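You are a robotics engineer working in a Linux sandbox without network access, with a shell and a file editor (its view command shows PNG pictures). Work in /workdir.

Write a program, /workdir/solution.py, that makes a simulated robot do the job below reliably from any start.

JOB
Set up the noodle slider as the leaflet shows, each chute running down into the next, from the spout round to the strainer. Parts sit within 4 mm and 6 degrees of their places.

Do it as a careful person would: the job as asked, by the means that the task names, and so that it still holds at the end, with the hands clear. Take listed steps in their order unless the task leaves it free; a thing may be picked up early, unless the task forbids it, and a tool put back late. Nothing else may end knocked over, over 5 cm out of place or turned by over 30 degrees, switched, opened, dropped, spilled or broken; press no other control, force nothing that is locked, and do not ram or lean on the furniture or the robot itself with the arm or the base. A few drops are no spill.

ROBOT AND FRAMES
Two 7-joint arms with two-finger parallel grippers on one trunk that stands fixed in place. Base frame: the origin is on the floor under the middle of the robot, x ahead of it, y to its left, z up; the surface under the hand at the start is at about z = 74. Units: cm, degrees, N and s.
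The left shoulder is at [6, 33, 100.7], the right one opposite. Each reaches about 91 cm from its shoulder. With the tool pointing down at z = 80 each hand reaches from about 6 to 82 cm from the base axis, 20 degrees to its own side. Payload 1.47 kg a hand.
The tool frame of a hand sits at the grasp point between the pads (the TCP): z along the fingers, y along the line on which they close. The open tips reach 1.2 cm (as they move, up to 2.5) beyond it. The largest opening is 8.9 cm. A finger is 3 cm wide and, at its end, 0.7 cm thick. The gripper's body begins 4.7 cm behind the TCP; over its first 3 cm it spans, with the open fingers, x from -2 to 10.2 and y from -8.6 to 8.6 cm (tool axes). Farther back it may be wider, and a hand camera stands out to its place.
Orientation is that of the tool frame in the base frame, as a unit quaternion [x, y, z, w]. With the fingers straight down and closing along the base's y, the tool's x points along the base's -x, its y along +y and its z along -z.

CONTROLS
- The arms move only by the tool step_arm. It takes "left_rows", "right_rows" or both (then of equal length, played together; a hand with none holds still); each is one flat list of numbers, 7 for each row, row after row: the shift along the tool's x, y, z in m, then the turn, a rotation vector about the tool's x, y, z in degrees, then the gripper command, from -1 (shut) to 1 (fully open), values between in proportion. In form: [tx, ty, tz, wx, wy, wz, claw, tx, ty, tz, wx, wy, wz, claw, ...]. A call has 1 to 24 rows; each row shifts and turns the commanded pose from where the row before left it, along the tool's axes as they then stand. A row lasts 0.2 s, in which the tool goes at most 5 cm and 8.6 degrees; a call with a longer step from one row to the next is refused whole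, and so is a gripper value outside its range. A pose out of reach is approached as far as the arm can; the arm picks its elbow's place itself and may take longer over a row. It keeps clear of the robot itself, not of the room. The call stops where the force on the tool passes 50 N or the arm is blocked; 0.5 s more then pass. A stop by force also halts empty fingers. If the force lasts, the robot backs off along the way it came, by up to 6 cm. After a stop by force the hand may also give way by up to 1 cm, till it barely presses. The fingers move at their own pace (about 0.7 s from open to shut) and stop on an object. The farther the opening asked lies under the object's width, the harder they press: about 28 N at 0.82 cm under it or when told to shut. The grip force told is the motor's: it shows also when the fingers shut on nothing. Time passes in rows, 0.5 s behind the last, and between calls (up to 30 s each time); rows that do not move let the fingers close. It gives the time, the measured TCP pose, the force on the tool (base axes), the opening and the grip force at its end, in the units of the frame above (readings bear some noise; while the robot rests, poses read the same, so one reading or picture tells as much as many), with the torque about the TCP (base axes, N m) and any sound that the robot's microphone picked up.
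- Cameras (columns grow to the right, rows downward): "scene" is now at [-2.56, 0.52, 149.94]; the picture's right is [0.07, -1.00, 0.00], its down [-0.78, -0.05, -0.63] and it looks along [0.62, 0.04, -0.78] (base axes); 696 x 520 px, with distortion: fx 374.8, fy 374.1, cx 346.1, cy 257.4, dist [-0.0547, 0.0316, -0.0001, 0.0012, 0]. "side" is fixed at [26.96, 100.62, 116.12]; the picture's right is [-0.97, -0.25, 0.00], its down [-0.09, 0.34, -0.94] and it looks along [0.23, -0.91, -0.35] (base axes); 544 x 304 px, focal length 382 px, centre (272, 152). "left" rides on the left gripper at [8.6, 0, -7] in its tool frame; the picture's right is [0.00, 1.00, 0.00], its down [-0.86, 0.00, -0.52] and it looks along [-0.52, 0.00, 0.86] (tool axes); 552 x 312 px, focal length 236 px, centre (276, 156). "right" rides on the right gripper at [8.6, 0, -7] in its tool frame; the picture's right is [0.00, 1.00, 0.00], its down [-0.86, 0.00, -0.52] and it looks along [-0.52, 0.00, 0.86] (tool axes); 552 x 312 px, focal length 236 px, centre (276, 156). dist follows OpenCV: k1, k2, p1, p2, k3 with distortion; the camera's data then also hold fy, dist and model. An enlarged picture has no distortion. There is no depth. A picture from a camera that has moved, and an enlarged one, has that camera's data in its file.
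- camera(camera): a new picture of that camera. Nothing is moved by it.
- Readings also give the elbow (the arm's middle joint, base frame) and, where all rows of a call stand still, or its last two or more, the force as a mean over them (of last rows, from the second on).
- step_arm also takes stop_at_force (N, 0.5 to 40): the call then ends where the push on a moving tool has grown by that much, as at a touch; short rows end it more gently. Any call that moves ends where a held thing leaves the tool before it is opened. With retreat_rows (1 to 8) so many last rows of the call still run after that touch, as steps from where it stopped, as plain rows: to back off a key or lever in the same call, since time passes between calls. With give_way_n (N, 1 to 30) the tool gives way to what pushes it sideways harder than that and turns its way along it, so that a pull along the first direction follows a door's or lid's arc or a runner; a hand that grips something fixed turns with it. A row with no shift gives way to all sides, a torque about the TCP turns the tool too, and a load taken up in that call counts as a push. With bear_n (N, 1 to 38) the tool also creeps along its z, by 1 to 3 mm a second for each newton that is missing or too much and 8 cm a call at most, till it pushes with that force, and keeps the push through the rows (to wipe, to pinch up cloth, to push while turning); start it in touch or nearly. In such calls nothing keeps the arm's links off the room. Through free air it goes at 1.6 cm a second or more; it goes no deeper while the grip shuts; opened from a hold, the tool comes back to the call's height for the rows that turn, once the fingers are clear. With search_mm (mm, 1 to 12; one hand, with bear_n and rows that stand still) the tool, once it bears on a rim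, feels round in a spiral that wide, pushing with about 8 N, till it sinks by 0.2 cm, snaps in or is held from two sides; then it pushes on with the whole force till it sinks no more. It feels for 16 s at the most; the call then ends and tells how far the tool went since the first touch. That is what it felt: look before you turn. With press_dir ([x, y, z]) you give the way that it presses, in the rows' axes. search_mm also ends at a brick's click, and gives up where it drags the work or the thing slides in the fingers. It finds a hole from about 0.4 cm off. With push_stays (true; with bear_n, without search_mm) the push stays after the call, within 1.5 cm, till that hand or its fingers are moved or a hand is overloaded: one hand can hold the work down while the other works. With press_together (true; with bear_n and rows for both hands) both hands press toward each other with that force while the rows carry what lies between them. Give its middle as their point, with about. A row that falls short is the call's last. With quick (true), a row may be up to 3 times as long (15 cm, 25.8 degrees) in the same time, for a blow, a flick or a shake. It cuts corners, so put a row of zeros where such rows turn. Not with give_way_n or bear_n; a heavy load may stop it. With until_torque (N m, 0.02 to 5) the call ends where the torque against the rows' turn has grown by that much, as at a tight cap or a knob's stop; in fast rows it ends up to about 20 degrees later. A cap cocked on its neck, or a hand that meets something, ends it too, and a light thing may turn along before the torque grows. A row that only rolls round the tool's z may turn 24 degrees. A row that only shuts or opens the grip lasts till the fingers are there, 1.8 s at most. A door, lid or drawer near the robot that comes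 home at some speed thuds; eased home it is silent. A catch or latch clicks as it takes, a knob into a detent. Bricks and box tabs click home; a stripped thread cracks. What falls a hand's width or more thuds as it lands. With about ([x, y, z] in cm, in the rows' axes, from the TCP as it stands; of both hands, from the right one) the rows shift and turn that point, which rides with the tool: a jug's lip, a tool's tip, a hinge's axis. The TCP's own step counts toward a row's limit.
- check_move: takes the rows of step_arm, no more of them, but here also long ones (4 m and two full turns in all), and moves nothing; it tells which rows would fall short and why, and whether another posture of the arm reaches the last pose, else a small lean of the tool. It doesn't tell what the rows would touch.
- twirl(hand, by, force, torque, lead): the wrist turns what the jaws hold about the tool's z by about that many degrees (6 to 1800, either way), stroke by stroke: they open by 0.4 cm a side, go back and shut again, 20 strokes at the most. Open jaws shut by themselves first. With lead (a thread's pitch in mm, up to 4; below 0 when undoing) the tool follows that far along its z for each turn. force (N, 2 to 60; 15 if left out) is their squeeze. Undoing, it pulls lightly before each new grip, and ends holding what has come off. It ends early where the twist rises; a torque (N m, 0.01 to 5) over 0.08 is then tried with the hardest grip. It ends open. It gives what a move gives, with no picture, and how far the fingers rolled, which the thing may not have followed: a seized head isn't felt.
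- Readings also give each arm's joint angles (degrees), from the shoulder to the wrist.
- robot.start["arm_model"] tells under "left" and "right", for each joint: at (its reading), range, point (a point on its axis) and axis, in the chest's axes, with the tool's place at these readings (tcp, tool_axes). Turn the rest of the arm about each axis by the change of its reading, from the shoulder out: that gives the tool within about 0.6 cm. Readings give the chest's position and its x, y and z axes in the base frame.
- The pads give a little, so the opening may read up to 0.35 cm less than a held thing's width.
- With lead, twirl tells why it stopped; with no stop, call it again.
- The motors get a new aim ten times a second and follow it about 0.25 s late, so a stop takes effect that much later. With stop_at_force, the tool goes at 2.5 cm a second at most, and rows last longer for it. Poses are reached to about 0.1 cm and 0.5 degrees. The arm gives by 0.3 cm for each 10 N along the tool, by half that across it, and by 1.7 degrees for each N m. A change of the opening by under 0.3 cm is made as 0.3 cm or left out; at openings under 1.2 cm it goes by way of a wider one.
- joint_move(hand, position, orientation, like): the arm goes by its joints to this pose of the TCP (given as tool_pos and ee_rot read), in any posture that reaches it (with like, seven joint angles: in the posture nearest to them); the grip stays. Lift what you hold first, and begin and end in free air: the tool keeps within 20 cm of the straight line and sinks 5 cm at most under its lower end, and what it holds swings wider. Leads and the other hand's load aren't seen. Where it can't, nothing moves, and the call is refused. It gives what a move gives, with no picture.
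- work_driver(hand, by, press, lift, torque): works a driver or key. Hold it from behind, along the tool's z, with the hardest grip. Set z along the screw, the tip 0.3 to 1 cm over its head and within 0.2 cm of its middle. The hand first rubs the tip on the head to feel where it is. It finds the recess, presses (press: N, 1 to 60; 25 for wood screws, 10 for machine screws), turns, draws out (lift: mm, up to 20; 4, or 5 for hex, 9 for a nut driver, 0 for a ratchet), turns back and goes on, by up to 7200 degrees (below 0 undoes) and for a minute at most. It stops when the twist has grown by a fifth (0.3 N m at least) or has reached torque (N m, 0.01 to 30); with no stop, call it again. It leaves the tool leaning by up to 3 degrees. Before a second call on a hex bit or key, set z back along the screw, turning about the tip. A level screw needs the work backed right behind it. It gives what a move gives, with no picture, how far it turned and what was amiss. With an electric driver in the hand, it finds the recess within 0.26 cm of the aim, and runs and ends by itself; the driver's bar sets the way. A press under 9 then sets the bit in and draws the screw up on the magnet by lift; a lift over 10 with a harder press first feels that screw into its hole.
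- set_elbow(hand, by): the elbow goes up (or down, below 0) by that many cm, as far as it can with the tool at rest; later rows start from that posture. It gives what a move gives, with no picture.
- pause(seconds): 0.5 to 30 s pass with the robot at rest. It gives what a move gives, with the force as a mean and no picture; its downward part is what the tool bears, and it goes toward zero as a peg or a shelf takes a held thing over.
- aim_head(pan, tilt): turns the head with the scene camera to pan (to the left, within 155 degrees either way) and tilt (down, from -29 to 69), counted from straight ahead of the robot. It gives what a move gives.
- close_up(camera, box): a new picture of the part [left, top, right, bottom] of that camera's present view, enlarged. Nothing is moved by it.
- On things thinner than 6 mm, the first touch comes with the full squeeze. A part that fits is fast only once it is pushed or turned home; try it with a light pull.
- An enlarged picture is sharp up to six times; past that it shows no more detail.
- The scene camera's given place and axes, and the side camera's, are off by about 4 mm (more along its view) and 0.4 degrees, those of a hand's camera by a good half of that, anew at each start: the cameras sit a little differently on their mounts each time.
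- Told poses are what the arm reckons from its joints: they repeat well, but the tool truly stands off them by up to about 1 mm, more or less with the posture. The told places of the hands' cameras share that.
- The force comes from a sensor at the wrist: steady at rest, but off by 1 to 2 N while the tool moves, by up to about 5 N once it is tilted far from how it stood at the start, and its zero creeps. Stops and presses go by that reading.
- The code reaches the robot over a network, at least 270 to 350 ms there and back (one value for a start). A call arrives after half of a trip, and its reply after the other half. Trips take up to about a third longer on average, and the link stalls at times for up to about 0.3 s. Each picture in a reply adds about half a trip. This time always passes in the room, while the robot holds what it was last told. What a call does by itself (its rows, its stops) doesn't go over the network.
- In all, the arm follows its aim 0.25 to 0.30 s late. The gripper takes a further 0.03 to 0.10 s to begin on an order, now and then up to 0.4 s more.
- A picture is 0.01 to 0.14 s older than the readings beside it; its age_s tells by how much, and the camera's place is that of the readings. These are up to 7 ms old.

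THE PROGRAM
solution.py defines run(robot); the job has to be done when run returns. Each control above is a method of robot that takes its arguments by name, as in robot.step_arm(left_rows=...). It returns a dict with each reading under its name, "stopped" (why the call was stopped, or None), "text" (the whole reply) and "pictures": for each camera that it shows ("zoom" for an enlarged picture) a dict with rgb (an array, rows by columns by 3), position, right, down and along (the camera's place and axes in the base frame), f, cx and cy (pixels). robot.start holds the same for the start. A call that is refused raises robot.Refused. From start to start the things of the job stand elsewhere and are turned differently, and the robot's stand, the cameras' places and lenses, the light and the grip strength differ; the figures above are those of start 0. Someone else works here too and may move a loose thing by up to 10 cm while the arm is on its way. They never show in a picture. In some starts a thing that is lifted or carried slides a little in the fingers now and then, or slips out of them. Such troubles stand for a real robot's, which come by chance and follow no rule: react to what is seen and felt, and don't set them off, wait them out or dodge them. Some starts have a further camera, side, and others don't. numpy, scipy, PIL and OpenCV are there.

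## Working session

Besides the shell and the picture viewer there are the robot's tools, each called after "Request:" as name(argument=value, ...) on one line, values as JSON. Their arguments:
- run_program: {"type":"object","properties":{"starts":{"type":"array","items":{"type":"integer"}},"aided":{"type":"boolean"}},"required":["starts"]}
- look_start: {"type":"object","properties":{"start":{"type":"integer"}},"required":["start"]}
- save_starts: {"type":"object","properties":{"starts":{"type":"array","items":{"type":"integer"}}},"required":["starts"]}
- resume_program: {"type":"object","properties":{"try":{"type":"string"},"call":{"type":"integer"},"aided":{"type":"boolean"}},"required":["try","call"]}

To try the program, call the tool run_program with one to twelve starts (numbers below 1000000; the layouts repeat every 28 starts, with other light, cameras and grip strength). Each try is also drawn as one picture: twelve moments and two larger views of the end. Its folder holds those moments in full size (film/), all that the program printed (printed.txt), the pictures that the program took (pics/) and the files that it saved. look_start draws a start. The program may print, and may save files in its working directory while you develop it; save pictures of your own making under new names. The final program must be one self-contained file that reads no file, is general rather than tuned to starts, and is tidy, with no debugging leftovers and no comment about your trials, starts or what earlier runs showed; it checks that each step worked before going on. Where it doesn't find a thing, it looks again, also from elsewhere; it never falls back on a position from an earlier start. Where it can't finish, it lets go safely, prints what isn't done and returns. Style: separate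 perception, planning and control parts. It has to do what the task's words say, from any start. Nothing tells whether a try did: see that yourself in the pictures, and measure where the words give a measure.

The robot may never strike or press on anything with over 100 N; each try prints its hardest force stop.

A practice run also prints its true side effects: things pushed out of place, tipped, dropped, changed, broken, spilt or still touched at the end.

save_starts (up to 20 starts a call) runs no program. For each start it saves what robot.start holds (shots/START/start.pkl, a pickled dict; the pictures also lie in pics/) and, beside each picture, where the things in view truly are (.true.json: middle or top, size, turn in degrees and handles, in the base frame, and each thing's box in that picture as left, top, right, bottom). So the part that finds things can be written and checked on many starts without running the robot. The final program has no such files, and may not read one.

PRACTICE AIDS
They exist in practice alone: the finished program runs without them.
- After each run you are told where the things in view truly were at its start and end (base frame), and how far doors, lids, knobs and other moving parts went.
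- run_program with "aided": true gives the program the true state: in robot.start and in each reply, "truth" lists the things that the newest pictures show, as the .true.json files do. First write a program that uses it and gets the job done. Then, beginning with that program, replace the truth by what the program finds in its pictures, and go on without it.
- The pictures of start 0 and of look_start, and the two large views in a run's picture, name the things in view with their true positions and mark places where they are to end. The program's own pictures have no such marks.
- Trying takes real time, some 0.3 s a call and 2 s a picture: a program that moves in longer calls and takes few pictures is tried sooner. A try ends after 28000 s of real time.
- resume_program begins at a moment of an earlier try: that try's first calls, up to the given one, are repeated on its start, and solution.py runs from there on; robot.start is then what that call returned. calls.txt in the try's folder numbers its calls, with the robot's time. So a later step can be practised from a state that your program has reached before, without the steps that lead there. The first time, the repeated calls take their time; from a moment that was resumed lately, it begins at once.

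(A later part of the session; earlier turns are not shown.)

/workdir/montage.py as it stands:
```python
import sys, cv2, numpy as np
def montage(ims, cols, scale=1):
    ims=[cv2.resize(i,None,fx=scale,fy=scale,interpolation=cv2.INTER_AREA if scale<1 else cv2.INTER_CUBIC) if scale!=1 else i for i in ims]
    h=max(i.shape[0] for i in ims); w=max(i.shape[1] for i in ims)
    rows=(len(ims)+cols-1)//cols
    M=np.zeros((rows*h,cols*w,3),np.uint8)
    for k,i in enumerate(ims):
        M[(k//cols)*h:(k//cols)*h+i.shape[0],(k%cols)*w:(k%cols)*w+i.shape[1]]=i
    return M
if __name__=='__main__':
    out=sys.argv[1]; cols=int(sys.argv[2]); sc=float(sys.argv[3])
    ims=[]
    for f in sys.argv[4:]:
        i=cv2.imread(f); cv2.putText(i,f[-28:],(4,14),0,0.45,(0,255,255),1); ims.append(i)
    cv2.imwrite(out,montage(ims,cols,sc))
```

View /workdir/tmp/m1.png

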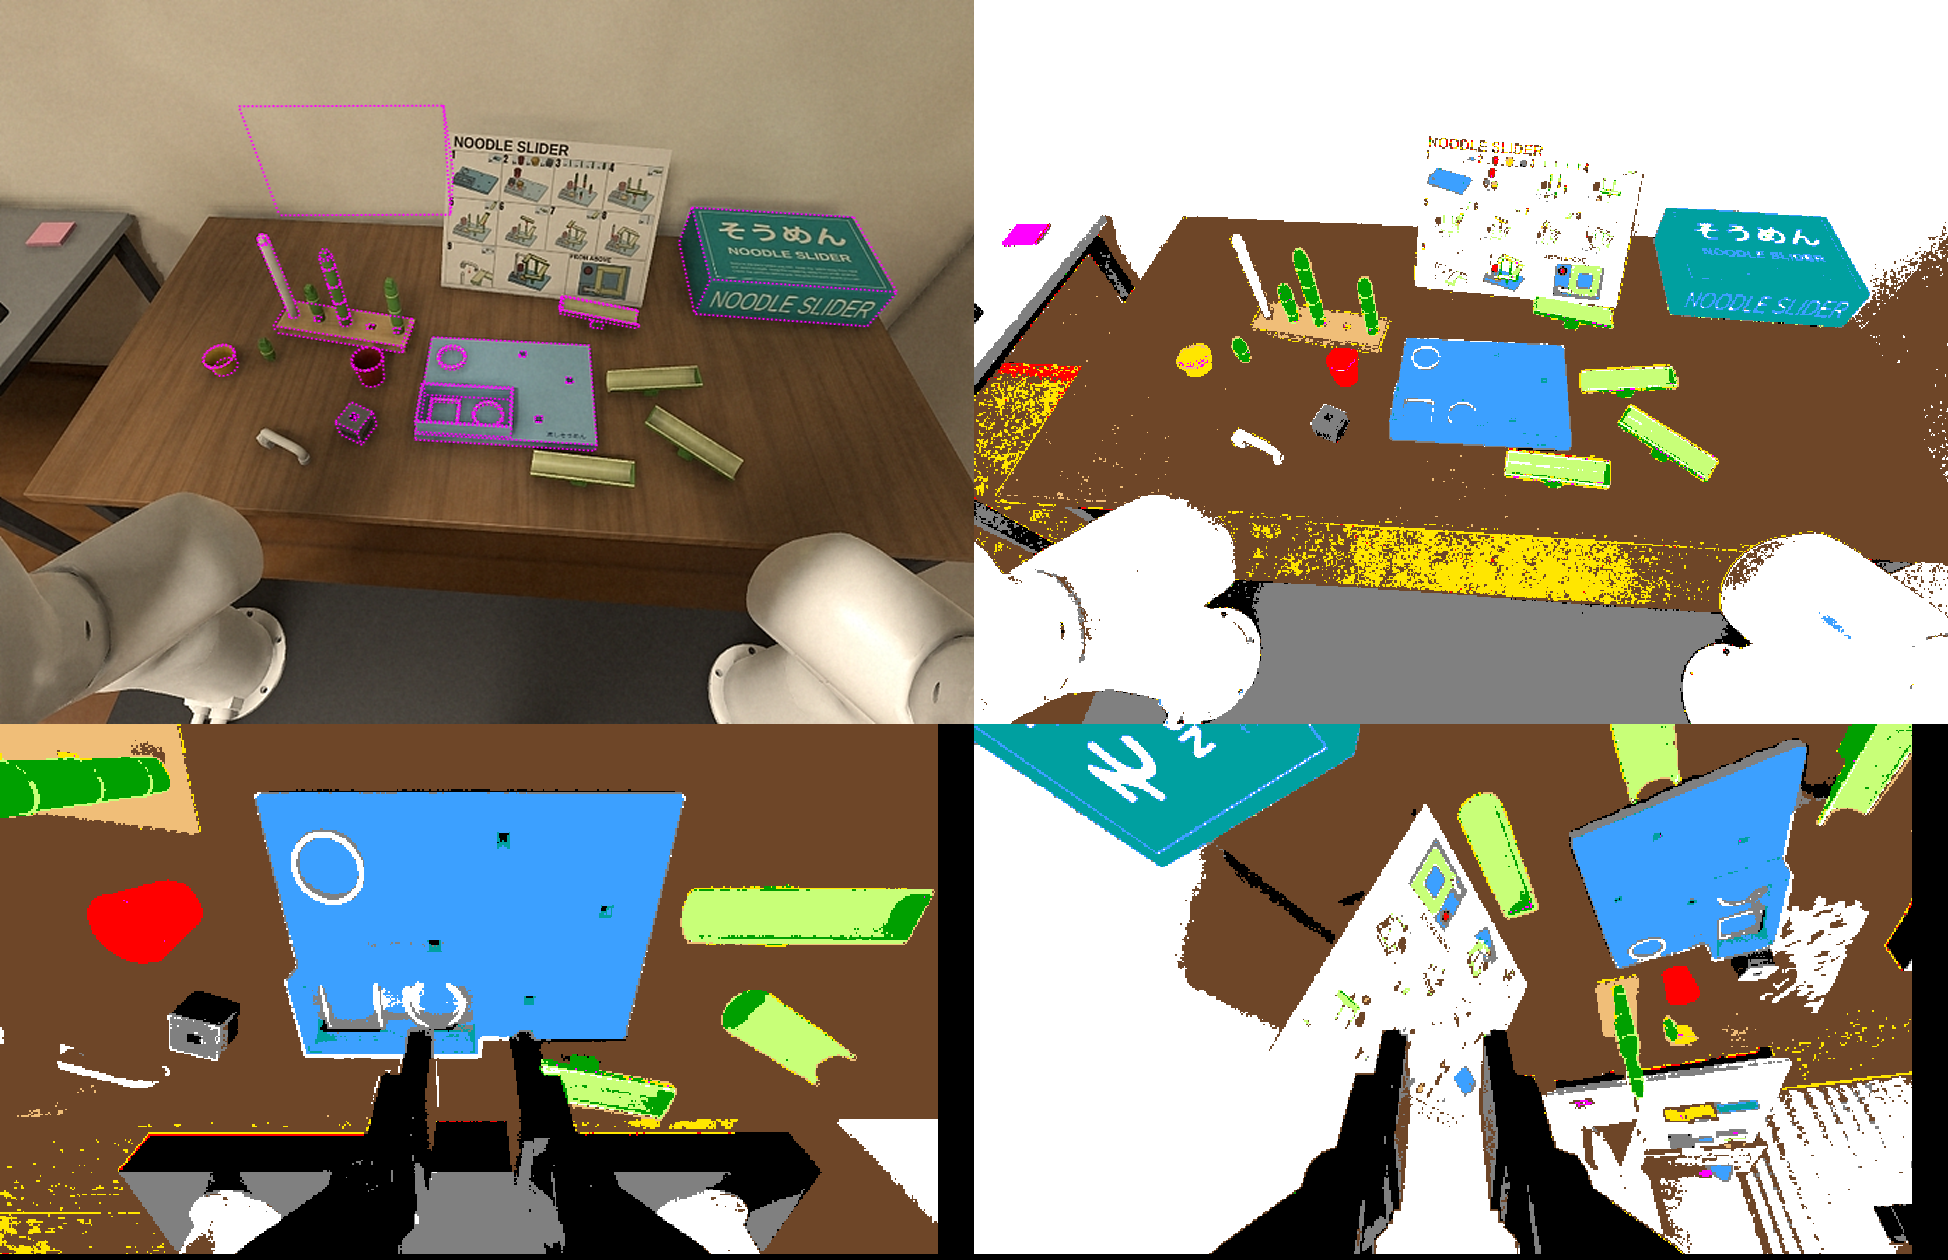

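```bash
cd /workdir && ls && wc -l src/*.py && cat src/00_head.py src/10_geometry.py src/20_models.py
```

```text
dev.py
dev_fit.py
dev_models.py
lib0.py
lib1.py
montage.py
pics
rect.py
runs
shots
solution.py
src
start0
t1.py
t2.py
t3.py
t4.py
tmp
   13 src/00_head.py
  144 src/10_geometry.py
  126 src/20_models.py
  267 src/30_perception.py
  550 total
"""Sets up the noodle slider as its leaflet shows.

Sections: geometry, part models, perception, planning, control, the job.
Lengths are in cm, angles in degrees, poses are 4 x 4 matrices in the base frame.
"""
import itertools
from dataclasses import dataclass, field

import cv2
import numpy as np
from scipy.ndimage import gaussian_filter1d
from scipy.spatial.transform import Rotation


# ------------------------------------------------------------------ geometry

X, Y, Z = np.eye(3)


def unit(v):
    v = np.asarray(v, float)
    return v / np.maximum(np.linalg.norm(v, axis=-1, keepdims=True), 1e-12)


def make_pose(position=(0, 0, 0), rotation=None):
    pose = np.eye(4)
    pose[:3, 3] = position
    if rotation is not None:
        pose[:3, :3] = rotation
    return pose


def shift(x=0.0, y=0.0, z=0.0):
    return make_pose((x, y, z))


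def turn(axis, degrees=1.0):
    """The pose that turns by the rotation vector axis * degrees."""
    return make_pose(rotation=cv2.Rodrigues(np.radians(degrees) * np.asarray(axis, float))[0])


def invert(pose):
    return make_pose(-pose[:3, :3].T @ pose[:3, 3], pose[:3, :3].T)


def apply(pose, points):
    return np.asarray(points, float) @ pose[:3, :3].T + pose[:3, 3]


def rotation_vector(pose):
    return np.degrees(Rotation.from_matrix(pose[:3, :3]).as_rotvec())


def angle_between(a, b):
    cosine = (np.sum(a[:3, :3] * b[:3, :3]) - 1) / 2
    return np.degrees(np.arccos(np.clip(cosine, -1, 1)))


def distance_between(a, b):
    return np.linalg.norm(a[:3, 3] - b[:3, 3])


def heading(vector):
    return np.degrees(np.arctan2(vector[1], vector[0]))


def tilt_of(pose):
    return np.degrees(np.arccos(np.clip(pose[2, 2], -1, 1)))


def wrap(degrees, period=360.0):
    return (degrees + period / 2) % period - period / 2


def nudged(pose, change, pivot=(0, 0, 0)):
    """The pose shifted by change[:3] and turned by change[3:] about its own point pivot."""
    centre = apply(pose, pivot)
    return shift(*(centre + change[:3])) @ turn(change[3:]) @ shift(*-centre) @ pose


class Shape:
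    """A triangle mesh with a colour on each face, made of closed pieces."""

    def __init__(self, pieces):
        corners, faces, colours, self.hulls = [], [], [], []
        for piece_corners, piece_faces, piece_colours in pieces:
            faces.append(piece_faces + sum(map(len, corners)))
            corners.append(piece_corners)
            colours += piece_colours
            self.hulls.append(piece_corners)
        self.corners, self.faces = np.vstack(corners), np.vstack(faces)
        self.colours = np.array(colours)
        a, b, c = self.corners[self.faces].transpose(1, 0, 2)
        self.normals = unit(np.cross(b - a, c - a))
        self.offsets = np.sum(self.normals * a, axis=1)
        self.low, self.high = self.corners.min(0), self.corners.max(0)
        self.centre = (self.low + self.high) / 2
        self.radius = np.linalg.norm(self.corners - self.centre, axis=1).max()
        self._find_edges()

    def _find_edges(self):
        owner = {(f[i], f[(i + 1) % 3]): k for k, f in enumerate(self.faces.tolist()) for i in range(3)}
        table = np.array([(a, b, k, owner[b, a]) for (a, b), k in owner.items() if a < b])
        bend = np.sum(self.normals[table[:, 2]] * self.normals[table[:, 3]], axis=1)
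        painted = self.colours[table[:, 2]] != self.colours[table[:, 3]]
        keep = (bend < 0.9995) | painted
        self.edges, self.edge_faces = table[keep, :2], table[keep, 2:]
        self.creases = ((bend < 0.75) | painted)[keep]


def loft(rings, colours, closed=False):
    """A piece through a row of convex outlines; colours go by band and by side of the outline."""
    rings = np.asarray(rings, float)
    count, sides = rings.shape[:2]
    bands = count if closed else count - 1
    paint = np.broadcast_to(colours, (bands, sides))
    faces, face_colours = [], []
    for k, i in itertools.product(range(bands), range(sides)):
        here, there, j = k * sides, (k + 1) % count * sides, (i + 1) % sides
        faces += [(here + i, here + j, there + j), (here + i, there + j, there + i)]
        face_colours += [paint[k, i]] * 2
    if not closed:
        last = (count - 1) * sides
        for i in range(1, sides - 1):
            faces += [(0, i + 1, i), (last, last + i, last + i + 1)]
            face_colours += [paint[0, 0], paint[-1, 0]]
    corners, faces = rings.reshape(-1, 3), np.array(faces)
    if np.linalg.det(corners[faces]).sum() < 0:
        faces = faces[:, ::-1]
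    return corners, faces, face_colours


def circle(radius, z, sides=24):
    angles = np.arange(sides) * 2 * np.pi / sides
    return np.column_stack([radius * np.cos(angles), radius * np.sin(angles), np.full(sides, z)])


def rectangle(half_x, half_y, z):
    return np.array([[half_x, half_y, z], [-half_x, half_y, z], [-half_x, -half_y, z], [half_x, -half_y, z]])


def lathe(profile, colours, closed=False):
    return loft([circle(r, z) for r, z in profile], np.reshape(colours, (-1, 1)), closed)


def squared(profile, colours, closed=False):
    return loft([rectangle(h, h, z) for h, z in profile], np.reshape(colours, (-1, 1)), closed)


def block(low, high, colour):
    (x0, y0, z0), (x1, y1, z1) = low, high
    return loft([[(x1, y1, z), (x0, y1, z), (x0, y0, z), (x1, y0, z)] for z in (z0, z1)], colour)


def moved(piece, pose):
    return apply(pose, piece[0]), piece[1], piece[2]


# --------------------------------------------------------------- part models

WOOD, BEECH, BLUE, GREEN, PALE, RED, YELLOW, GREY, WHITE, DARK, TEAL = range(11)

PEG_LENGTH = 1.3
PEG_HALF = 0.59
HOLE_HALF = 0.625
PLATE_TOP = 2.0
RIM_HEIGHT = 0.75
PILLAR_LENGTHS = (5.6, 10.1, 14.6, 19.1)
RISER_LENGTH = 20.6
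PUMP_HEIGHT = 4.0
TROUGH = shift(z=3.87) @ turn(Y, 7.1)

# Places on the base, in its own frame: x along its long side, the tank towards -x and -y.
CUP_SEAT = shift(-10.6, 5.65, PLATE_TOP)
STRAINER_SEAT = shift(-3.1, -6.35, PLATE_TOP)
PUMP_SEAT = shift(-10.6, -6.35, PLATE_TOP)
PILLAR_HOLES = [shift(4.0, 0.65) @ turn(Z, 90 * k) @ shift(1.5, -7.0, PLATE_TOP) for k in range(4)]


def hole_mark(pose):
    return moved(squared([(HOLE_HALF, 0), (HOLE_HALF, 0.003)], DARK), pose)


def socket(half, height, colour):
    return squared([(HOLE_HALF, 1.4), (HOLE_HALF, 0), (half, 0), (half, height)], colour)


def base_shape():
    floor, top = PLATE_TOP, RIM_HEIGHT
    ring = lathe([(2.6, 0), (2.6, top), (2.3, top), (2.3, 0)], WHITE, closed=True)
    frame = squared([(2.55, 0), (2.55, top), (2.25, top), (2.25, 0)], WHITE, closed=True)
    tank = loft([rectangle(7.8, 3.9, floor), rectangle(7.8, 3.9, 5.2), rectangle(7.5, 3.6, 5.2),
                 rectangle(7.5, 3.6, floor)], BLUE, closed=True)
    return Shape([block((-15, -10.65, 0), (15, 10.65, floor), BLUE), moved(tank, shift(-6.9, -6.35)),
                  moved(ring, CUP_SEAT), moved(ring, STRAINER_SEAT), moved(frame, PUMP_SEAT),
                  *map(hole_mark, PILLAR_HOLES)])


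def rod_shape(length, radius, colour, nodes=0):
    """A round rod with a square peg on each end and, as a bamboo pillar, pale nodes."""
    profile, colours = [(radius, PEG_LENGTH)], []
    for k in range(nodes):
        z = PEG_LENGTH + (k + 0.5) * (length - 2 * PEG_LENGTH) / nodes
        profile += [(radius, z - 0.14), (radius + 0.05, z), (radius, z + 0.14)]
        colours += [colour, PALE, PALE]
    body = lathe(profile + [(radius, length - PEG_LENGTH)], colours + [colour])
    peg = [(PEG_HALF - 0.14, 0), (PEG_HALF, 0.24), (PEG_HALF, PEG_LENGTH)]
    return Shape([body, squared(peg, colour), squared([(h, length - z) for h, z in peg], colour)])


def chute_shape():
    """Its socket stands on the origin; the trough runs down towards +x and is closed at -x."""
    back, front, inner, outer = -7.6, 7.75, 1.8, 2.1
    arc = [(np.cos(a), -np.sin(a)) for a in np.linspace(0, np.pi, 15)]
    trough = [[(x, r * c, r * s) for x, r in ((back, inner), (front, inner), (front, outer), (back, outer))]
              for c, s in arc]
    wall = [[(x, inner * c, inner * s) for c, s in arc] for x in (back, back + 0.3)]
    return Shape([moved(loft(trough, [PALE, PALE, GREEN, GREEN]), TROUGH), moved(loft(wall, GREEN), TROUGH),
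                  socket(1.19, 1.85, GREEN)])


def spout_shape():
    """Its socket stands on the origin and its nozzle at +x."""
    span, level = 7.6, 3.25
    quarter = np.linspace(0, 90, 5)
    rising = [shift(z=2.2)] + [shift(0.75, 0, level - 0.75) @ turn(Y, a) @ shift(-0.75) for a in quarter]
    falling = [shift(span - 1.1, 0, level - 1.1) @ turn(Y, 90 + a) @ shift(-1.1) for a in quarter]
    path = rising + falling + [shift(span, 0, 1.2) @ turn(Y, 180)]
    tube = loft([apply(pose, circle(0.71, 0, 16)) for pose in path], WHITE)
    nozzle = moved(lathe([(0.91, 0), (0.91, 1.2)], WHITE), shift(span))
    shape = Shape([tube, nozzle, socket(1.11, 2.2, WHITE)])
    shape.hulls[:1] = [tube[0][:6 * 16], tube[0][5 * 16:7 * 16], tube[0][6 * 16:]]
    return shape


def bowl_shape(height, waist, colour):
    """A cup or strainer: straight up to its waist, flaring from there to the rim."""
    foot, rim, wall = 2.15, 2.8, 0.22
    return Shape([lathe([(foot, 0), (foot, waist), (rim, height), (rim - wall, height), (foot - wall, waist),
                         (foot - wall, 0.3)], colour)])


def pump_shape():
    return Shape([squared([(2.2, 0), (2.2, PUMP_HEIGHT), (HOLE_HALF, PUMP_HEIGHT), (HOLE_HALF, 2.6)], GREY)])


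def holder_shape():
    return Shape([block((-13, -3.6, 0), (13, 3.6, 2), BEECH),
                  *(hole_mark(shift(x, 0, 2)) for x in np.linspace(-10.8, 10.8, 5))])


def leaflet_shape():
    """A card that leans back on its stand; its lower edge lies along x, the stand at +y."""
    return Shape([loft([[(x, 0, 0), (x, 19.3, 0), (x, 19.3, 26.5)] for x in (-21, 21)], WHITE)])


def carton_shape():
    return Shape([block((-17, -11.5, 0), (17, 11.5, 9.5), TEAL)])


def finger_reach(opening):
    """How far the finger tips lie beyond the TCP; they swing on a parallel linkage."""
    return np.sqrt(5.5 ** 2 - (opening / 2 - 0.9) ** 2) - 3.0


def finger_boxes(opening):
    """The fingers and their links as (low, high) corners in the tool frame."""
    tip, inner = finger_reach(opening), opening / 2
    one = np.array([[(-1.55, inner, tip - 4.0), (1.55, inner + 0.7, tip)],
                    [(-0.8, inner + 0.7, tip - 4.0), (0.8, inner + 1.4, tip - 0.85)],
                    [(-1.3, inner + 0.3, tip - 6.6), (1.3, inner + 2.6, tip - 4.0)],
                    [(-0.7, inner + 2.0, -8.5), (0.7, 5.0 + 0.42 * opening, tip - 5.2)]])
    return np.concatenate([one, np.sort(one * (1, -1, 1), axis=1)])


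HAND_BOXES = np.array([[(-2.4, -5.4, -8.0), (2.6, 5.4, -4.5)], [(-3.6, -5.3, -15.0), (3.6, 5.3, -8.0)],
                       [(-5.7, -1.9, -12.2), (-3.0, 1.9, -7.8)], [(-3.8, -5.2, -18.0), (3.8, 5.2, -15.0)],
                       [(7.2, -1.5, -10.0), (11.0, 1.5, -6.0)], [(3.6, -0.7, -13.0), (8.0, 0.7, -8.6)]])


def finger_shape(opening):
    return Shape([block(low, high, DARK) for low, high in finger_boxes(opening)])
```

```bash
cd /workdir && cat src/30_perception.py && cat dev.py && cat t4.py
```

```text
# ---------------------------------------------------------------- perception

# A tone is log(red / green), log(blue / green) and log brightness; these count from the table's.
TABLE_TONE = np.array([0.26, -0.36, 4.35])
PALETTE = [(WOOD, 0.0, 0.0, 0.0), (WOOD, -0.12, 0.16, 0.25), (BEECH, -0.08, -0.02, 0.48),
           (BLUE, -0.49, 0.43, 0.5), (GREEN, -0.55, -0.40, -0.25), (PALE, -0.26, -0.04, 0.45),
           (RED, 0.70, 0.12, -0.95), (YELLOW, -0.02, -0.60, -0.1), (GREY, -0.26, 0.32, -0.1),
           (WHITE, -0.23, 0.26, 0.6), (DARK, -0.18, 0.24, -1.15), (TEAL, -1.25, 0.30, -0.25)]
NOTHING = -1


def tone_of(rgb):
    logs = np.log(np.maximum(rgb, 0) + 8)
    return np.stack([logs[..., 0] - logs[..., 1], logs[..., 2] - logs[..., 1], logs.mean(-1)], -1)


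def table_tone(rgb, expected):
    """The table's tone in a picture, or the expected one where little of the table shows."""
    tones = tone_of(rgb[::4, ::4].astype(np.float32)).reshape(-1, 3)
    found = np.array(expected, float)
    for width in (0.16, 0.1):
        alike = np.linalg.norm(tones[:, :2] - found[:2], axis=1) < width
        if alike.mean() < 0.08:
            return np.array(expected, float)
        found = np.median(tones[alike], axis=0)
    return found


def camera_pose(picture):
    axes = np.column_stack([picture["right"], picture["down"], picture["along"]])
    left, _, right = np.linalg.svd(axes)
    return make_pose(picture["position"], left @ right)


class View:
    """A picture without distortion, the pose of its camera and the table's tone in it."""

    def __init__(self, picture, pose, tone):
        self.rgb = np.asarray(picture["rgb"], np.float32)
        self.focal, self.middle = picture["f"], np.array([picture["cx"], picture["cy"]]) - 0.5
        self.size = np.array(self.rgb.shape[1::-1])
        self.pose, self.tone = pose, tone

    def pixels(self, local):
        return self.middle + self.focal * local[..., :2] / np.maximum(local[..., 2:], 0.5)

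    def project(self, points):
        return self.pixels(apply(invert(self.pose), points))

    def rays(self, pixels):
        flat = (np.asarray(pixels, float) - self.middle) / self.focal
        return np.concatenate([flat, np.ones_like(flat[..., :1])], -1)

    def on_level(self, pixels, z):
        """Where the rays through these pixels meet the level plane at z."""
        ways = self.rays(pixels) @ self.pose[:3, :3].T
        return self.pose[:3, 3] + ways * (z - self.pose[2, 3]) / np.minimum(ways[..., 2:], -1e-3)

    def shows(self, pixels, border=3):
        return np.all((pixels >= border) & (pixels <= self.size - 1 - border), axis=-1)

    def likeness(self, rgb, spread=0.08, shade=0.5):
        """How like each colour of the palette these pixel values are, from 0 to 1."""
        tones = tone_of(rgb)
        width = spread ** 2 + (2.2 * np.exp(-tones[..., 2])) ** 2
        tones = tones - self.tone.astype(np.float32)
        result = np.zeros((TEAL + 1,) + width.shape, np.float32)
        for colour, red, blue, light in PALETTE:
            off = ((tones[..., 0] - red) ** 2 + (tones[..., 1] - blue) ** 2)
            off = off / (width + 0.06 * (red ** 2 + blue ** 2) * (colour in (GREEN, RED, YELLOW, TEAL)))
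            result[colour] = np.maximum(result[colour], np.exp(-0.5 * (off + ((tones[..., 2] - light) / shade) ** 2)))
        return result

    def chance(self, colours, scale):
        """For each pixel of the scaled picture, the chance that it has one of these colours."""
        small = cv2.resize(self.rgb, None, fx=scale, fy=scale, interpolation=cv2.INTER_AREA)
        likeness = self.likeness(small)
        return likeness[list(colours)].sum(0) / (likeness.sum(0) + 1e-3)


def cast_rays(rays, bodies):
    """Depth and colour of what each ray meets first; bodies are (shape, pose in the camera's frame)."""
    nearness, colours = np.zeros(len(rays)), np.full(len(rays), NOTHING)
    ways = unit(rays)
    for shape, pose in bodies:
        centre = apply(pose, shape.centre)
        near = np.nonzero(centre @ centre - np.maximum(ways @ centre, 0) ** 2 < shape.radius ** 2)[0]
        if not len(near):
            continue
        facing = np.nonzero(shape.normals @ invert(pose)[:3, 3] > shape.offsets + 1e-4)[0]
        triangles = apply(pose, shape.corners)[shape.faces[facing]].transpose(0, 2, 1)
        solid = np.abs(np.linalg.det(triangles)) > 1e-9
        if not solid.any():
            continue
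        inverses = np.linalg.inv(triangles[solid]).astype(np.float32)
        a, b, c = (rays[near].astype(np.float32) @ inverses[:, k].T for k in range(3))
        hits = (a + b + c) * (np.minimum(np.minimum(a, b), c) >= -1e-6)
        first = hits.argmax(1)
        found = hits[np.arange(len(near)), first]
        closer = found > nearness[near]
        nearness[near[closer]] = found[closer]
        colours[near[closer]] = shape.colours[facing[solid][first[closer]]]
    return 1 / np.maximum(nearness, 1e-6), colours


def visible_edges(view, shape, pose, others, most=450):
    """Points on the shape's edges in view, their normals in the picture and the colours on both sides."""
    to_camera = invert(view.pose)
    local = to_camera @ pose
    front = (shape.normals @ invert(local)[:3, 3] > shape.offsets)[shape.edge_faces]
    edges = shape.edges[(front[:, 0] != front[:, 1]) | (shape.creases & front.any(1))]
    ends = apply(local, shape.corners)[edges]
    ahead = ends[..., 2].min(1) > 1
    edges, ends = edges[ahead], ends[ahead]
    spans = np.diff(view.pixels(ends), axis=1)[:, 0]
    lengths = np.linalg.norm(spans, axis=1)
    marks = np.concatenate([[0], np.cumsum(lengths)])
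    at = np.arange(1.5, marks[-1], 3.0)
    k = np.searchsorted(marks, at) - 1
    share = (at - marks[k]) / lengths[k]
    share = (share * ends[k, 0, 2] / (share * ends[k, 0, 2] + (1 - share) * ends[k, 1, 2]))[:, None]
    points = shape.corners[edges[k, 0]] * (1 - share) + shape.corners[edges[k, 1]] * share
    keep = np.nonzero(view.shows(view.pixels(apply(local, points))))[0]
    keep = keep[::1 + len(keep) // (2 * most)]
    points, normals = points[keep], unit(spans[k[keep]])[:, ::-1] * (-1, 1)
    seen = apply(local, points)
    pixels = view.pixels(seen)
    rays = view.rays(np.concatenate([pixels, pixels - 1.7 * normals, pixels + 1.7 * normals]))
    depths, colours = cast_rays(rays, [(shape, local)] + [(s, to_camera @ p) for s, p in others])
    free = depths[:len(seen)] > seen[:, 2] - 0.06
    return points[free], normals[free], colours.reshape(3, -1)[1:, free]


def edge_candidates(view, pixels, normals, sides, reach, count=4):
    """Offsets along each normal at which the picture has an edge, and how well each suits the colours."""
    half = int(reach) + 4
    steps = np.arange(-half, half + 0.25, 0.5)
    profile = 0
    for aside in (-1.2, 0, 1.2):
        grid = pixels[:, None] + steps[:, None] * normals[:, None] + aside * normals[:, None, ::-1] * (1, -1)
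        grid = grid.astype(np.float32)
        profile += cv2.remap(view.rgb, grid[..., 0], grid[..., 1], cv2.INTER_CUBIC, None, cv2.BORDER_REPLICATE) / 3
    slope = 2 * np.linalg.norm(gaussian_filter1d(profile, 1.4, axis=1, order=1), axis=2)
    peaks = (slope >= np.roll(slope, 1, 1)) & (slope > np.roll(slope, -1, 1)) & (np.abs(steps) <= reach)
    contrast = (slope / (profile.mean(2) + 30)) ** 2
    likeness = view.likeness(gaussian_filter1d(profile, 1.0, axis=1), spread=0.13, shade=0.9)
    rows = np.arange(len(pixels))
    weights = peaks * contrast / (contrast + 0.035 ** 2)
    for own, other, lag in ((sides[0], sides[1], 4), (sides[1], sides[0], -4)):
        suits = np.where((own == NOTHING)[:, None], 1 - 0.75 * likeness[other, rows], 0.15 + 0.85 * likeness[own, rows])
        weights = weights * np.roll(suits, lag, 1)
    best = np.clip(np.argsort(-weights, axis=1)[:, :count], 1, len(steps) - 2)
    before, top, after = (slope[rows[:, None], best + d] for d in (-1, 0, 1))
    fraction = np.clip(0.5 * (before - after) / np.minimum(before - 2 * top + after, -1e-6), -0.5, 0.5)
    return steps[best] + 0.5 * fraction, weights[rows[:, None], best]


@dataclass
class Fit:
    pose: np.ndarray
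    quality: float = 0.0      # the share of the outline that lies on edges of the picture
    support: float = 0.0      # the same for all edges, weighted by how well their colours suit
    points: int = 0
    covariance: np.ndarray = None


def align_edges(slopes, offsets, weights, start, widths, tries):
    """The change of the unknowns (each with a unit prior) that brings most points onto candidates."""
    size = len(start)
    spread = np.random.default_rng(0).normal(size=(tries, size)) * np.linspace(0, 1.2, tries)[:, None]
    changes, products = spread, np.einsum("mi,mj->mij", slopes, slopes).reshape(len(slopes), -1)
    trust = min(0.25, 60 / len(slopes))
    for number, width in enumerate(widths):
        misses = offsets - (changes @ slopes.T)[..., None]
        pull = weights * np.exp(-0.5 * np.minimum((misses / width) ** 2, 40))
        total = pull.sum(2) + 0.06
        if number and number % 3 == 0 and len(changes) > 4:
            scores = trust * np.log(total).sum(1) - 0.5 * np.sum((start + changes) ** 2, axis=1)
            keep = np.argsort(-scores)[:max(4, len(changes) // 2)]
            changes, pull, total = changes[keep], pull[keep], total[keep]
        pull *= (trust / width ** 2 / total)[..., None]
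        information = (pull.sum(2) @ products).reshape(-1, size, size) + np.eye(size)
        changes = np.linalg.solve(information, ((pull * offsets).sum(2) @ slopes - start)[..., None])[..., 0]
    best = np.argmax(trust * np.log(total).sum(1) - 0.5 * np.sum((start + changes) ** 2, axis=1))
    return changes[best], information[best]


def fit_pose(views, shape, guess, spread, others=(), axes=None):
    """Fits the shape's edges to the views. spread says how far the guess may be off along and
    about the axes of a frame, by default level ones through the shape's centre."""
    axes = shift(*apply(guess, shape.centre)) if axes is None else axes
    spread, held = np.asarray(spread, float), invert(axes) @ guess

    def pose_at(unknowns):
        return axes @ nudged(np.eye(4), unknowns * spread) @ held

    unknowns = np.zeros(6)
    for stage, limit in enumerate((45, 7, 3)):
        pose, found = pose_at(unknowns), []
        for view in views:
            points, normals, sides = visible_edges(view, shape, pose, others)
            if len(points) < 3:
                continue
            pixels = view.project(apply(pose, points))
            slopes = np.stack([np.sum((view.project(apply(pose_at(unknowns + step), points)) - pixels) * normals, 1)
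                               for step in 0.01 * np.eye(6)], 1) * 100
            reach = np.clip(2.2 * np.percentile(np.linalg.norm(slopes, axis=1), 80), 3, limit)
            found.append((slopes, *edge_candidates(view, pixels, normals, sides, reach), sides[0] != sides[1],
                          np.full(len(points), reach)))
        if sum(len(f[0]) for f in found) < 15:
            return Fit(guess)
        slopes, offsets, weights, outline, reach = map(np.concatenate, zip(*found))
        widths = np.geomspace(max(reach.mean() / 4, 0.8), 0.8 if stage == 0 else 0.55, 13 if stage == 0 else 7)
        change, information = align_edges(slopes, offsets, weights, unknowns, widths, 32 if stage == 0 else 1)
        unknowns = unknowns + change
    match = np.max(weights * np.exp(-0.5 * ((offsets - (slopes @ change)[:, None]) / 0.9) ** 2), axis=1)
    quality = np.mean(np.minimum(match[outline] / 0.25, 1)) if outline.any() else 0.0
    return Fit(pose_at(unknowns), quality, match.mean(), len(match), np.linalg.inv(information) * np.outer(spread, spread))


def draw_outline(canvas, view, shape, pose, scale, origin=(0, 0)):
    for hull in shape.hulls:
        pixels = (view.project(apply(pose, hull)) + 0.5) * scale - 0.5 - origin
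        corners = np.round(np.clip(pixels, -4000, 4000) * 8).astype(np.int32)
        cv2.fillConvexPoly(canvas, cv2.convexHull(corners), 1, cv2.LINE_8, 3)
    return canvas


def match_outline(view, shape, attitudes, level, region, explained=()):
    """Places where the shape, standing on the level in one of the attitudes, covers a patch of its
    own colours. Gives (score, pose), best first; region(point) says where it may stand."""
    tile, margin = 24, 100
    distance = np.linalg.norm(view.on_level(view.size / 2, level) - view.pose[:3, 3])
    scale = min(1.0, distance / view.focal / max(0.16, shape.radius / 30))
    colours = set(shape.colours) - {DARK}
    chance = view.chance(colours, scale)
    hidden = np.zeros(chance.shape, np.uint8)
    for other, pose in explained:
        draw_outline(hidden, view, other, pose, scale)
    hidden = cv2.dilate(hidden, np.ones((2, 2))) > 0
    evidence = np.pad(chance * ~hidden, margin)
    chance = np.pad(np.where(hidden, np.float32(0.4), chance), margin, constant_values=0.4)
    found = []
    for top, left in itertools.product(range(0, hidden.shape[0], tile), range(0, hidden.shape[1], tile)):
        middle = (np.array([left, top]) + tile / 2 + 0.5) / scale - 0.5
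        if evidence[top + margin - 3:top + margin + tile + 3, left + margin - 3:left + margin + tile + 3].sum() < 15:
            continue
        for attitude in attitudes:
            centre = apply(attitude, shape.centre)
            point = view.on_level(middle, level + centre[2])
            depth = apply(invert(view.pose), point)[2]
            half = int(1.25 * shape.radius * view.focal * scale / max(depth, 1)) + 5
            if half > margin - tile or not region(point):
                continue
            origin = np.array([left, top]) + tile // 2 - half
            inside = draw_outline(np.zeros((2 * half + 1,) * 2, np.uint8), view, shape,
                                  shift(*(point - centre)) @ attitude, scale, origin)
            band = cv2.dilate(inside, np.ones((7, 7))) - inside
            template = (inside / max(inside.sum(), 1) - 0.8 * band / max(band.sum(), 1)).astype(np.float32)
            window = chance[top + margin - half:, left + margin - half:][:tile + 2 * half, :tile + 2 * half]
            _, score, _, (x, y) = cv2.minMaxLoc(cv2.matchTemplate(window, template, cv2.TM_CCORR))
            if score > 0.25:
                point = view.on_level((np.array([left + x, top + y]) + 0.5) / scale - 0.5, level + centre[2])
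                found.append((score, shift(*(point - centre)) @ attitude))
    return sorted(found, key=lambda item: -item[0])

import glob,json,pickle,time,os
for _f in sorted(glob.glob('/workdir/src/*.py')):
    if os.path.basename(_f)<os.environ.get('UPTO','99'): exec(compile(open(_f).read(),_f,'exec'))
from montage import montage
np.set_printoptions(precision=2,suppress=True,linewidth=200)
def load(f): return pickle.load(open(f,'rb'))
def undist(p):
    if 'dist' not in p: return p
    K=np.array([[p['f'],0,p['cx']-.5],[0,p['fy'],p['cy']-.5],[0,0,1]]); K2=K.copy(); K2[1,1]=p['f']
    return {**p,'rgb':cv2.undistort(p['rgb'],K,np.array(p['dist']),None,K2)}
def mkview(p,corr=np.eye(4)):
    if isinstance(p,str): p=load(p)
    p=undist(p); return View(p,camera_pose(p)@corr,table_tone(p['rgb'],TABLE_TONE))
def overlay(v,bodies,others=(),scale=1.0,text=''):
    im=cv2.resize(np.ascontiguousarray(v.rgb[:,:,::-1].clip(0,255).astype(np.uint8)),None,fx=scale,fy=scale,interpolation=cv2.INTER_CUBIC)
    for S,T in bodies:
        pts=visible_edges(v,S,T,others)[0]
        for u in v.project(apply(T,pts)): cv2.circle(im,tuple(np.round(((u+.5)*scale-.5)*8).astype(int).tolist()),4,(255,0,255),-1,cv2.LINE_AA,3)
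    cv2.putText(im,text,(4,14),0,.45,(0,255,255),1)
    return im
def truth(st):
    d={}
    for f in glob.glob(f'/workdir/shots/{st}/pics/*.true.json'):
        for t in json.load(open(f))['things']: d[(t['name'],tuple(t['centre']))]=t
    return list(d.values())
def tpose(t,S):
    return shift(t['centre'][0],t['centre'][1],t['foot_top_z'][0])@turn(Z,t['yaw'])@shift(-S.centre[0],-S.centre[1])
from dev import *
D='runs/008_start0/'
v=mkview(D+'scene_full.pkl'); ims=[]
lk=v.likeness(v.rgb); col=np.array([[40,70,110],[120,190,240],[255,160,60],[0,160,0],[120,255,200],[0,0,255],[0,230,255],[128,128,128],[255,255,255],[0,0,0],[160,160,0]],np.uint8)
def lab(v):
    lk=v.likeness(v.rgb); return np.where((lk.max(0)>.003)[...,None],col[lk.argmax(0)],np.array([255,0,255],np.uint8))
region=lambda p: 15<p[0]<100 and abs(p[1])<75
known=[]
for name,S,n,lev in [('base',base_shape(),60,74),('leaflet',leaflet_shape(),60,74),('carton',carton_shape(),60,74),('holder',holder_shape(),60,74),('chute',chute_shape(),60,74),('p3',rod_shape(19.1,1.1,GREEN,4),1,74.7),('riser',rod_shape(20.6,.95,WHITE),1,74.7),('cup',bowl_shape(5.5,1,RED),1,74),('str',bowl_shape(3.2,1.2,YELLOW),1,74),('pump',pump_shape(),24,74),('spout',spout_shape(),36,74)]:
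    t=time.time(); r=match_outline(v,S,[turn(Z,360*k/n) for k in range(n)],lev,region,[b for b in known[1:3]]); t1=time.time()
    f=fit_pose([v],S,r[0][1],(.6,.6,.05,.1,.1,4),known); known.append((S,f.pose))
    far=[s for s,p in r if distance_between(p,r[0][1])>10]
    print(name,round(r[0][0],2),round(far[0],2) if far else None,apply(f.pose,S.centre),round(heading(f.pose[:,0]),1),'q %.2f s %.2f n %d'%(f.quality,f.support,f.points),'t %.2f %.2f'%(t1-t,time.time()-t1))
cv2.imwrite('tmp/m1.png',montage([overlay(v,known,known,1.4),cv2.resize(lab(v),None,fx=1.4,fy=1.4,interpolation=0),cv2.resize(lab(mkview(D+'cal0.pkl')),None,fx=1.7,fy=1.7,interpolation=0),cv2.resize(lab(mkview(D+'leaf0.pkl')),None,fx=1.7,fy=1.7,interpolation=0)],2)[:1260])
```

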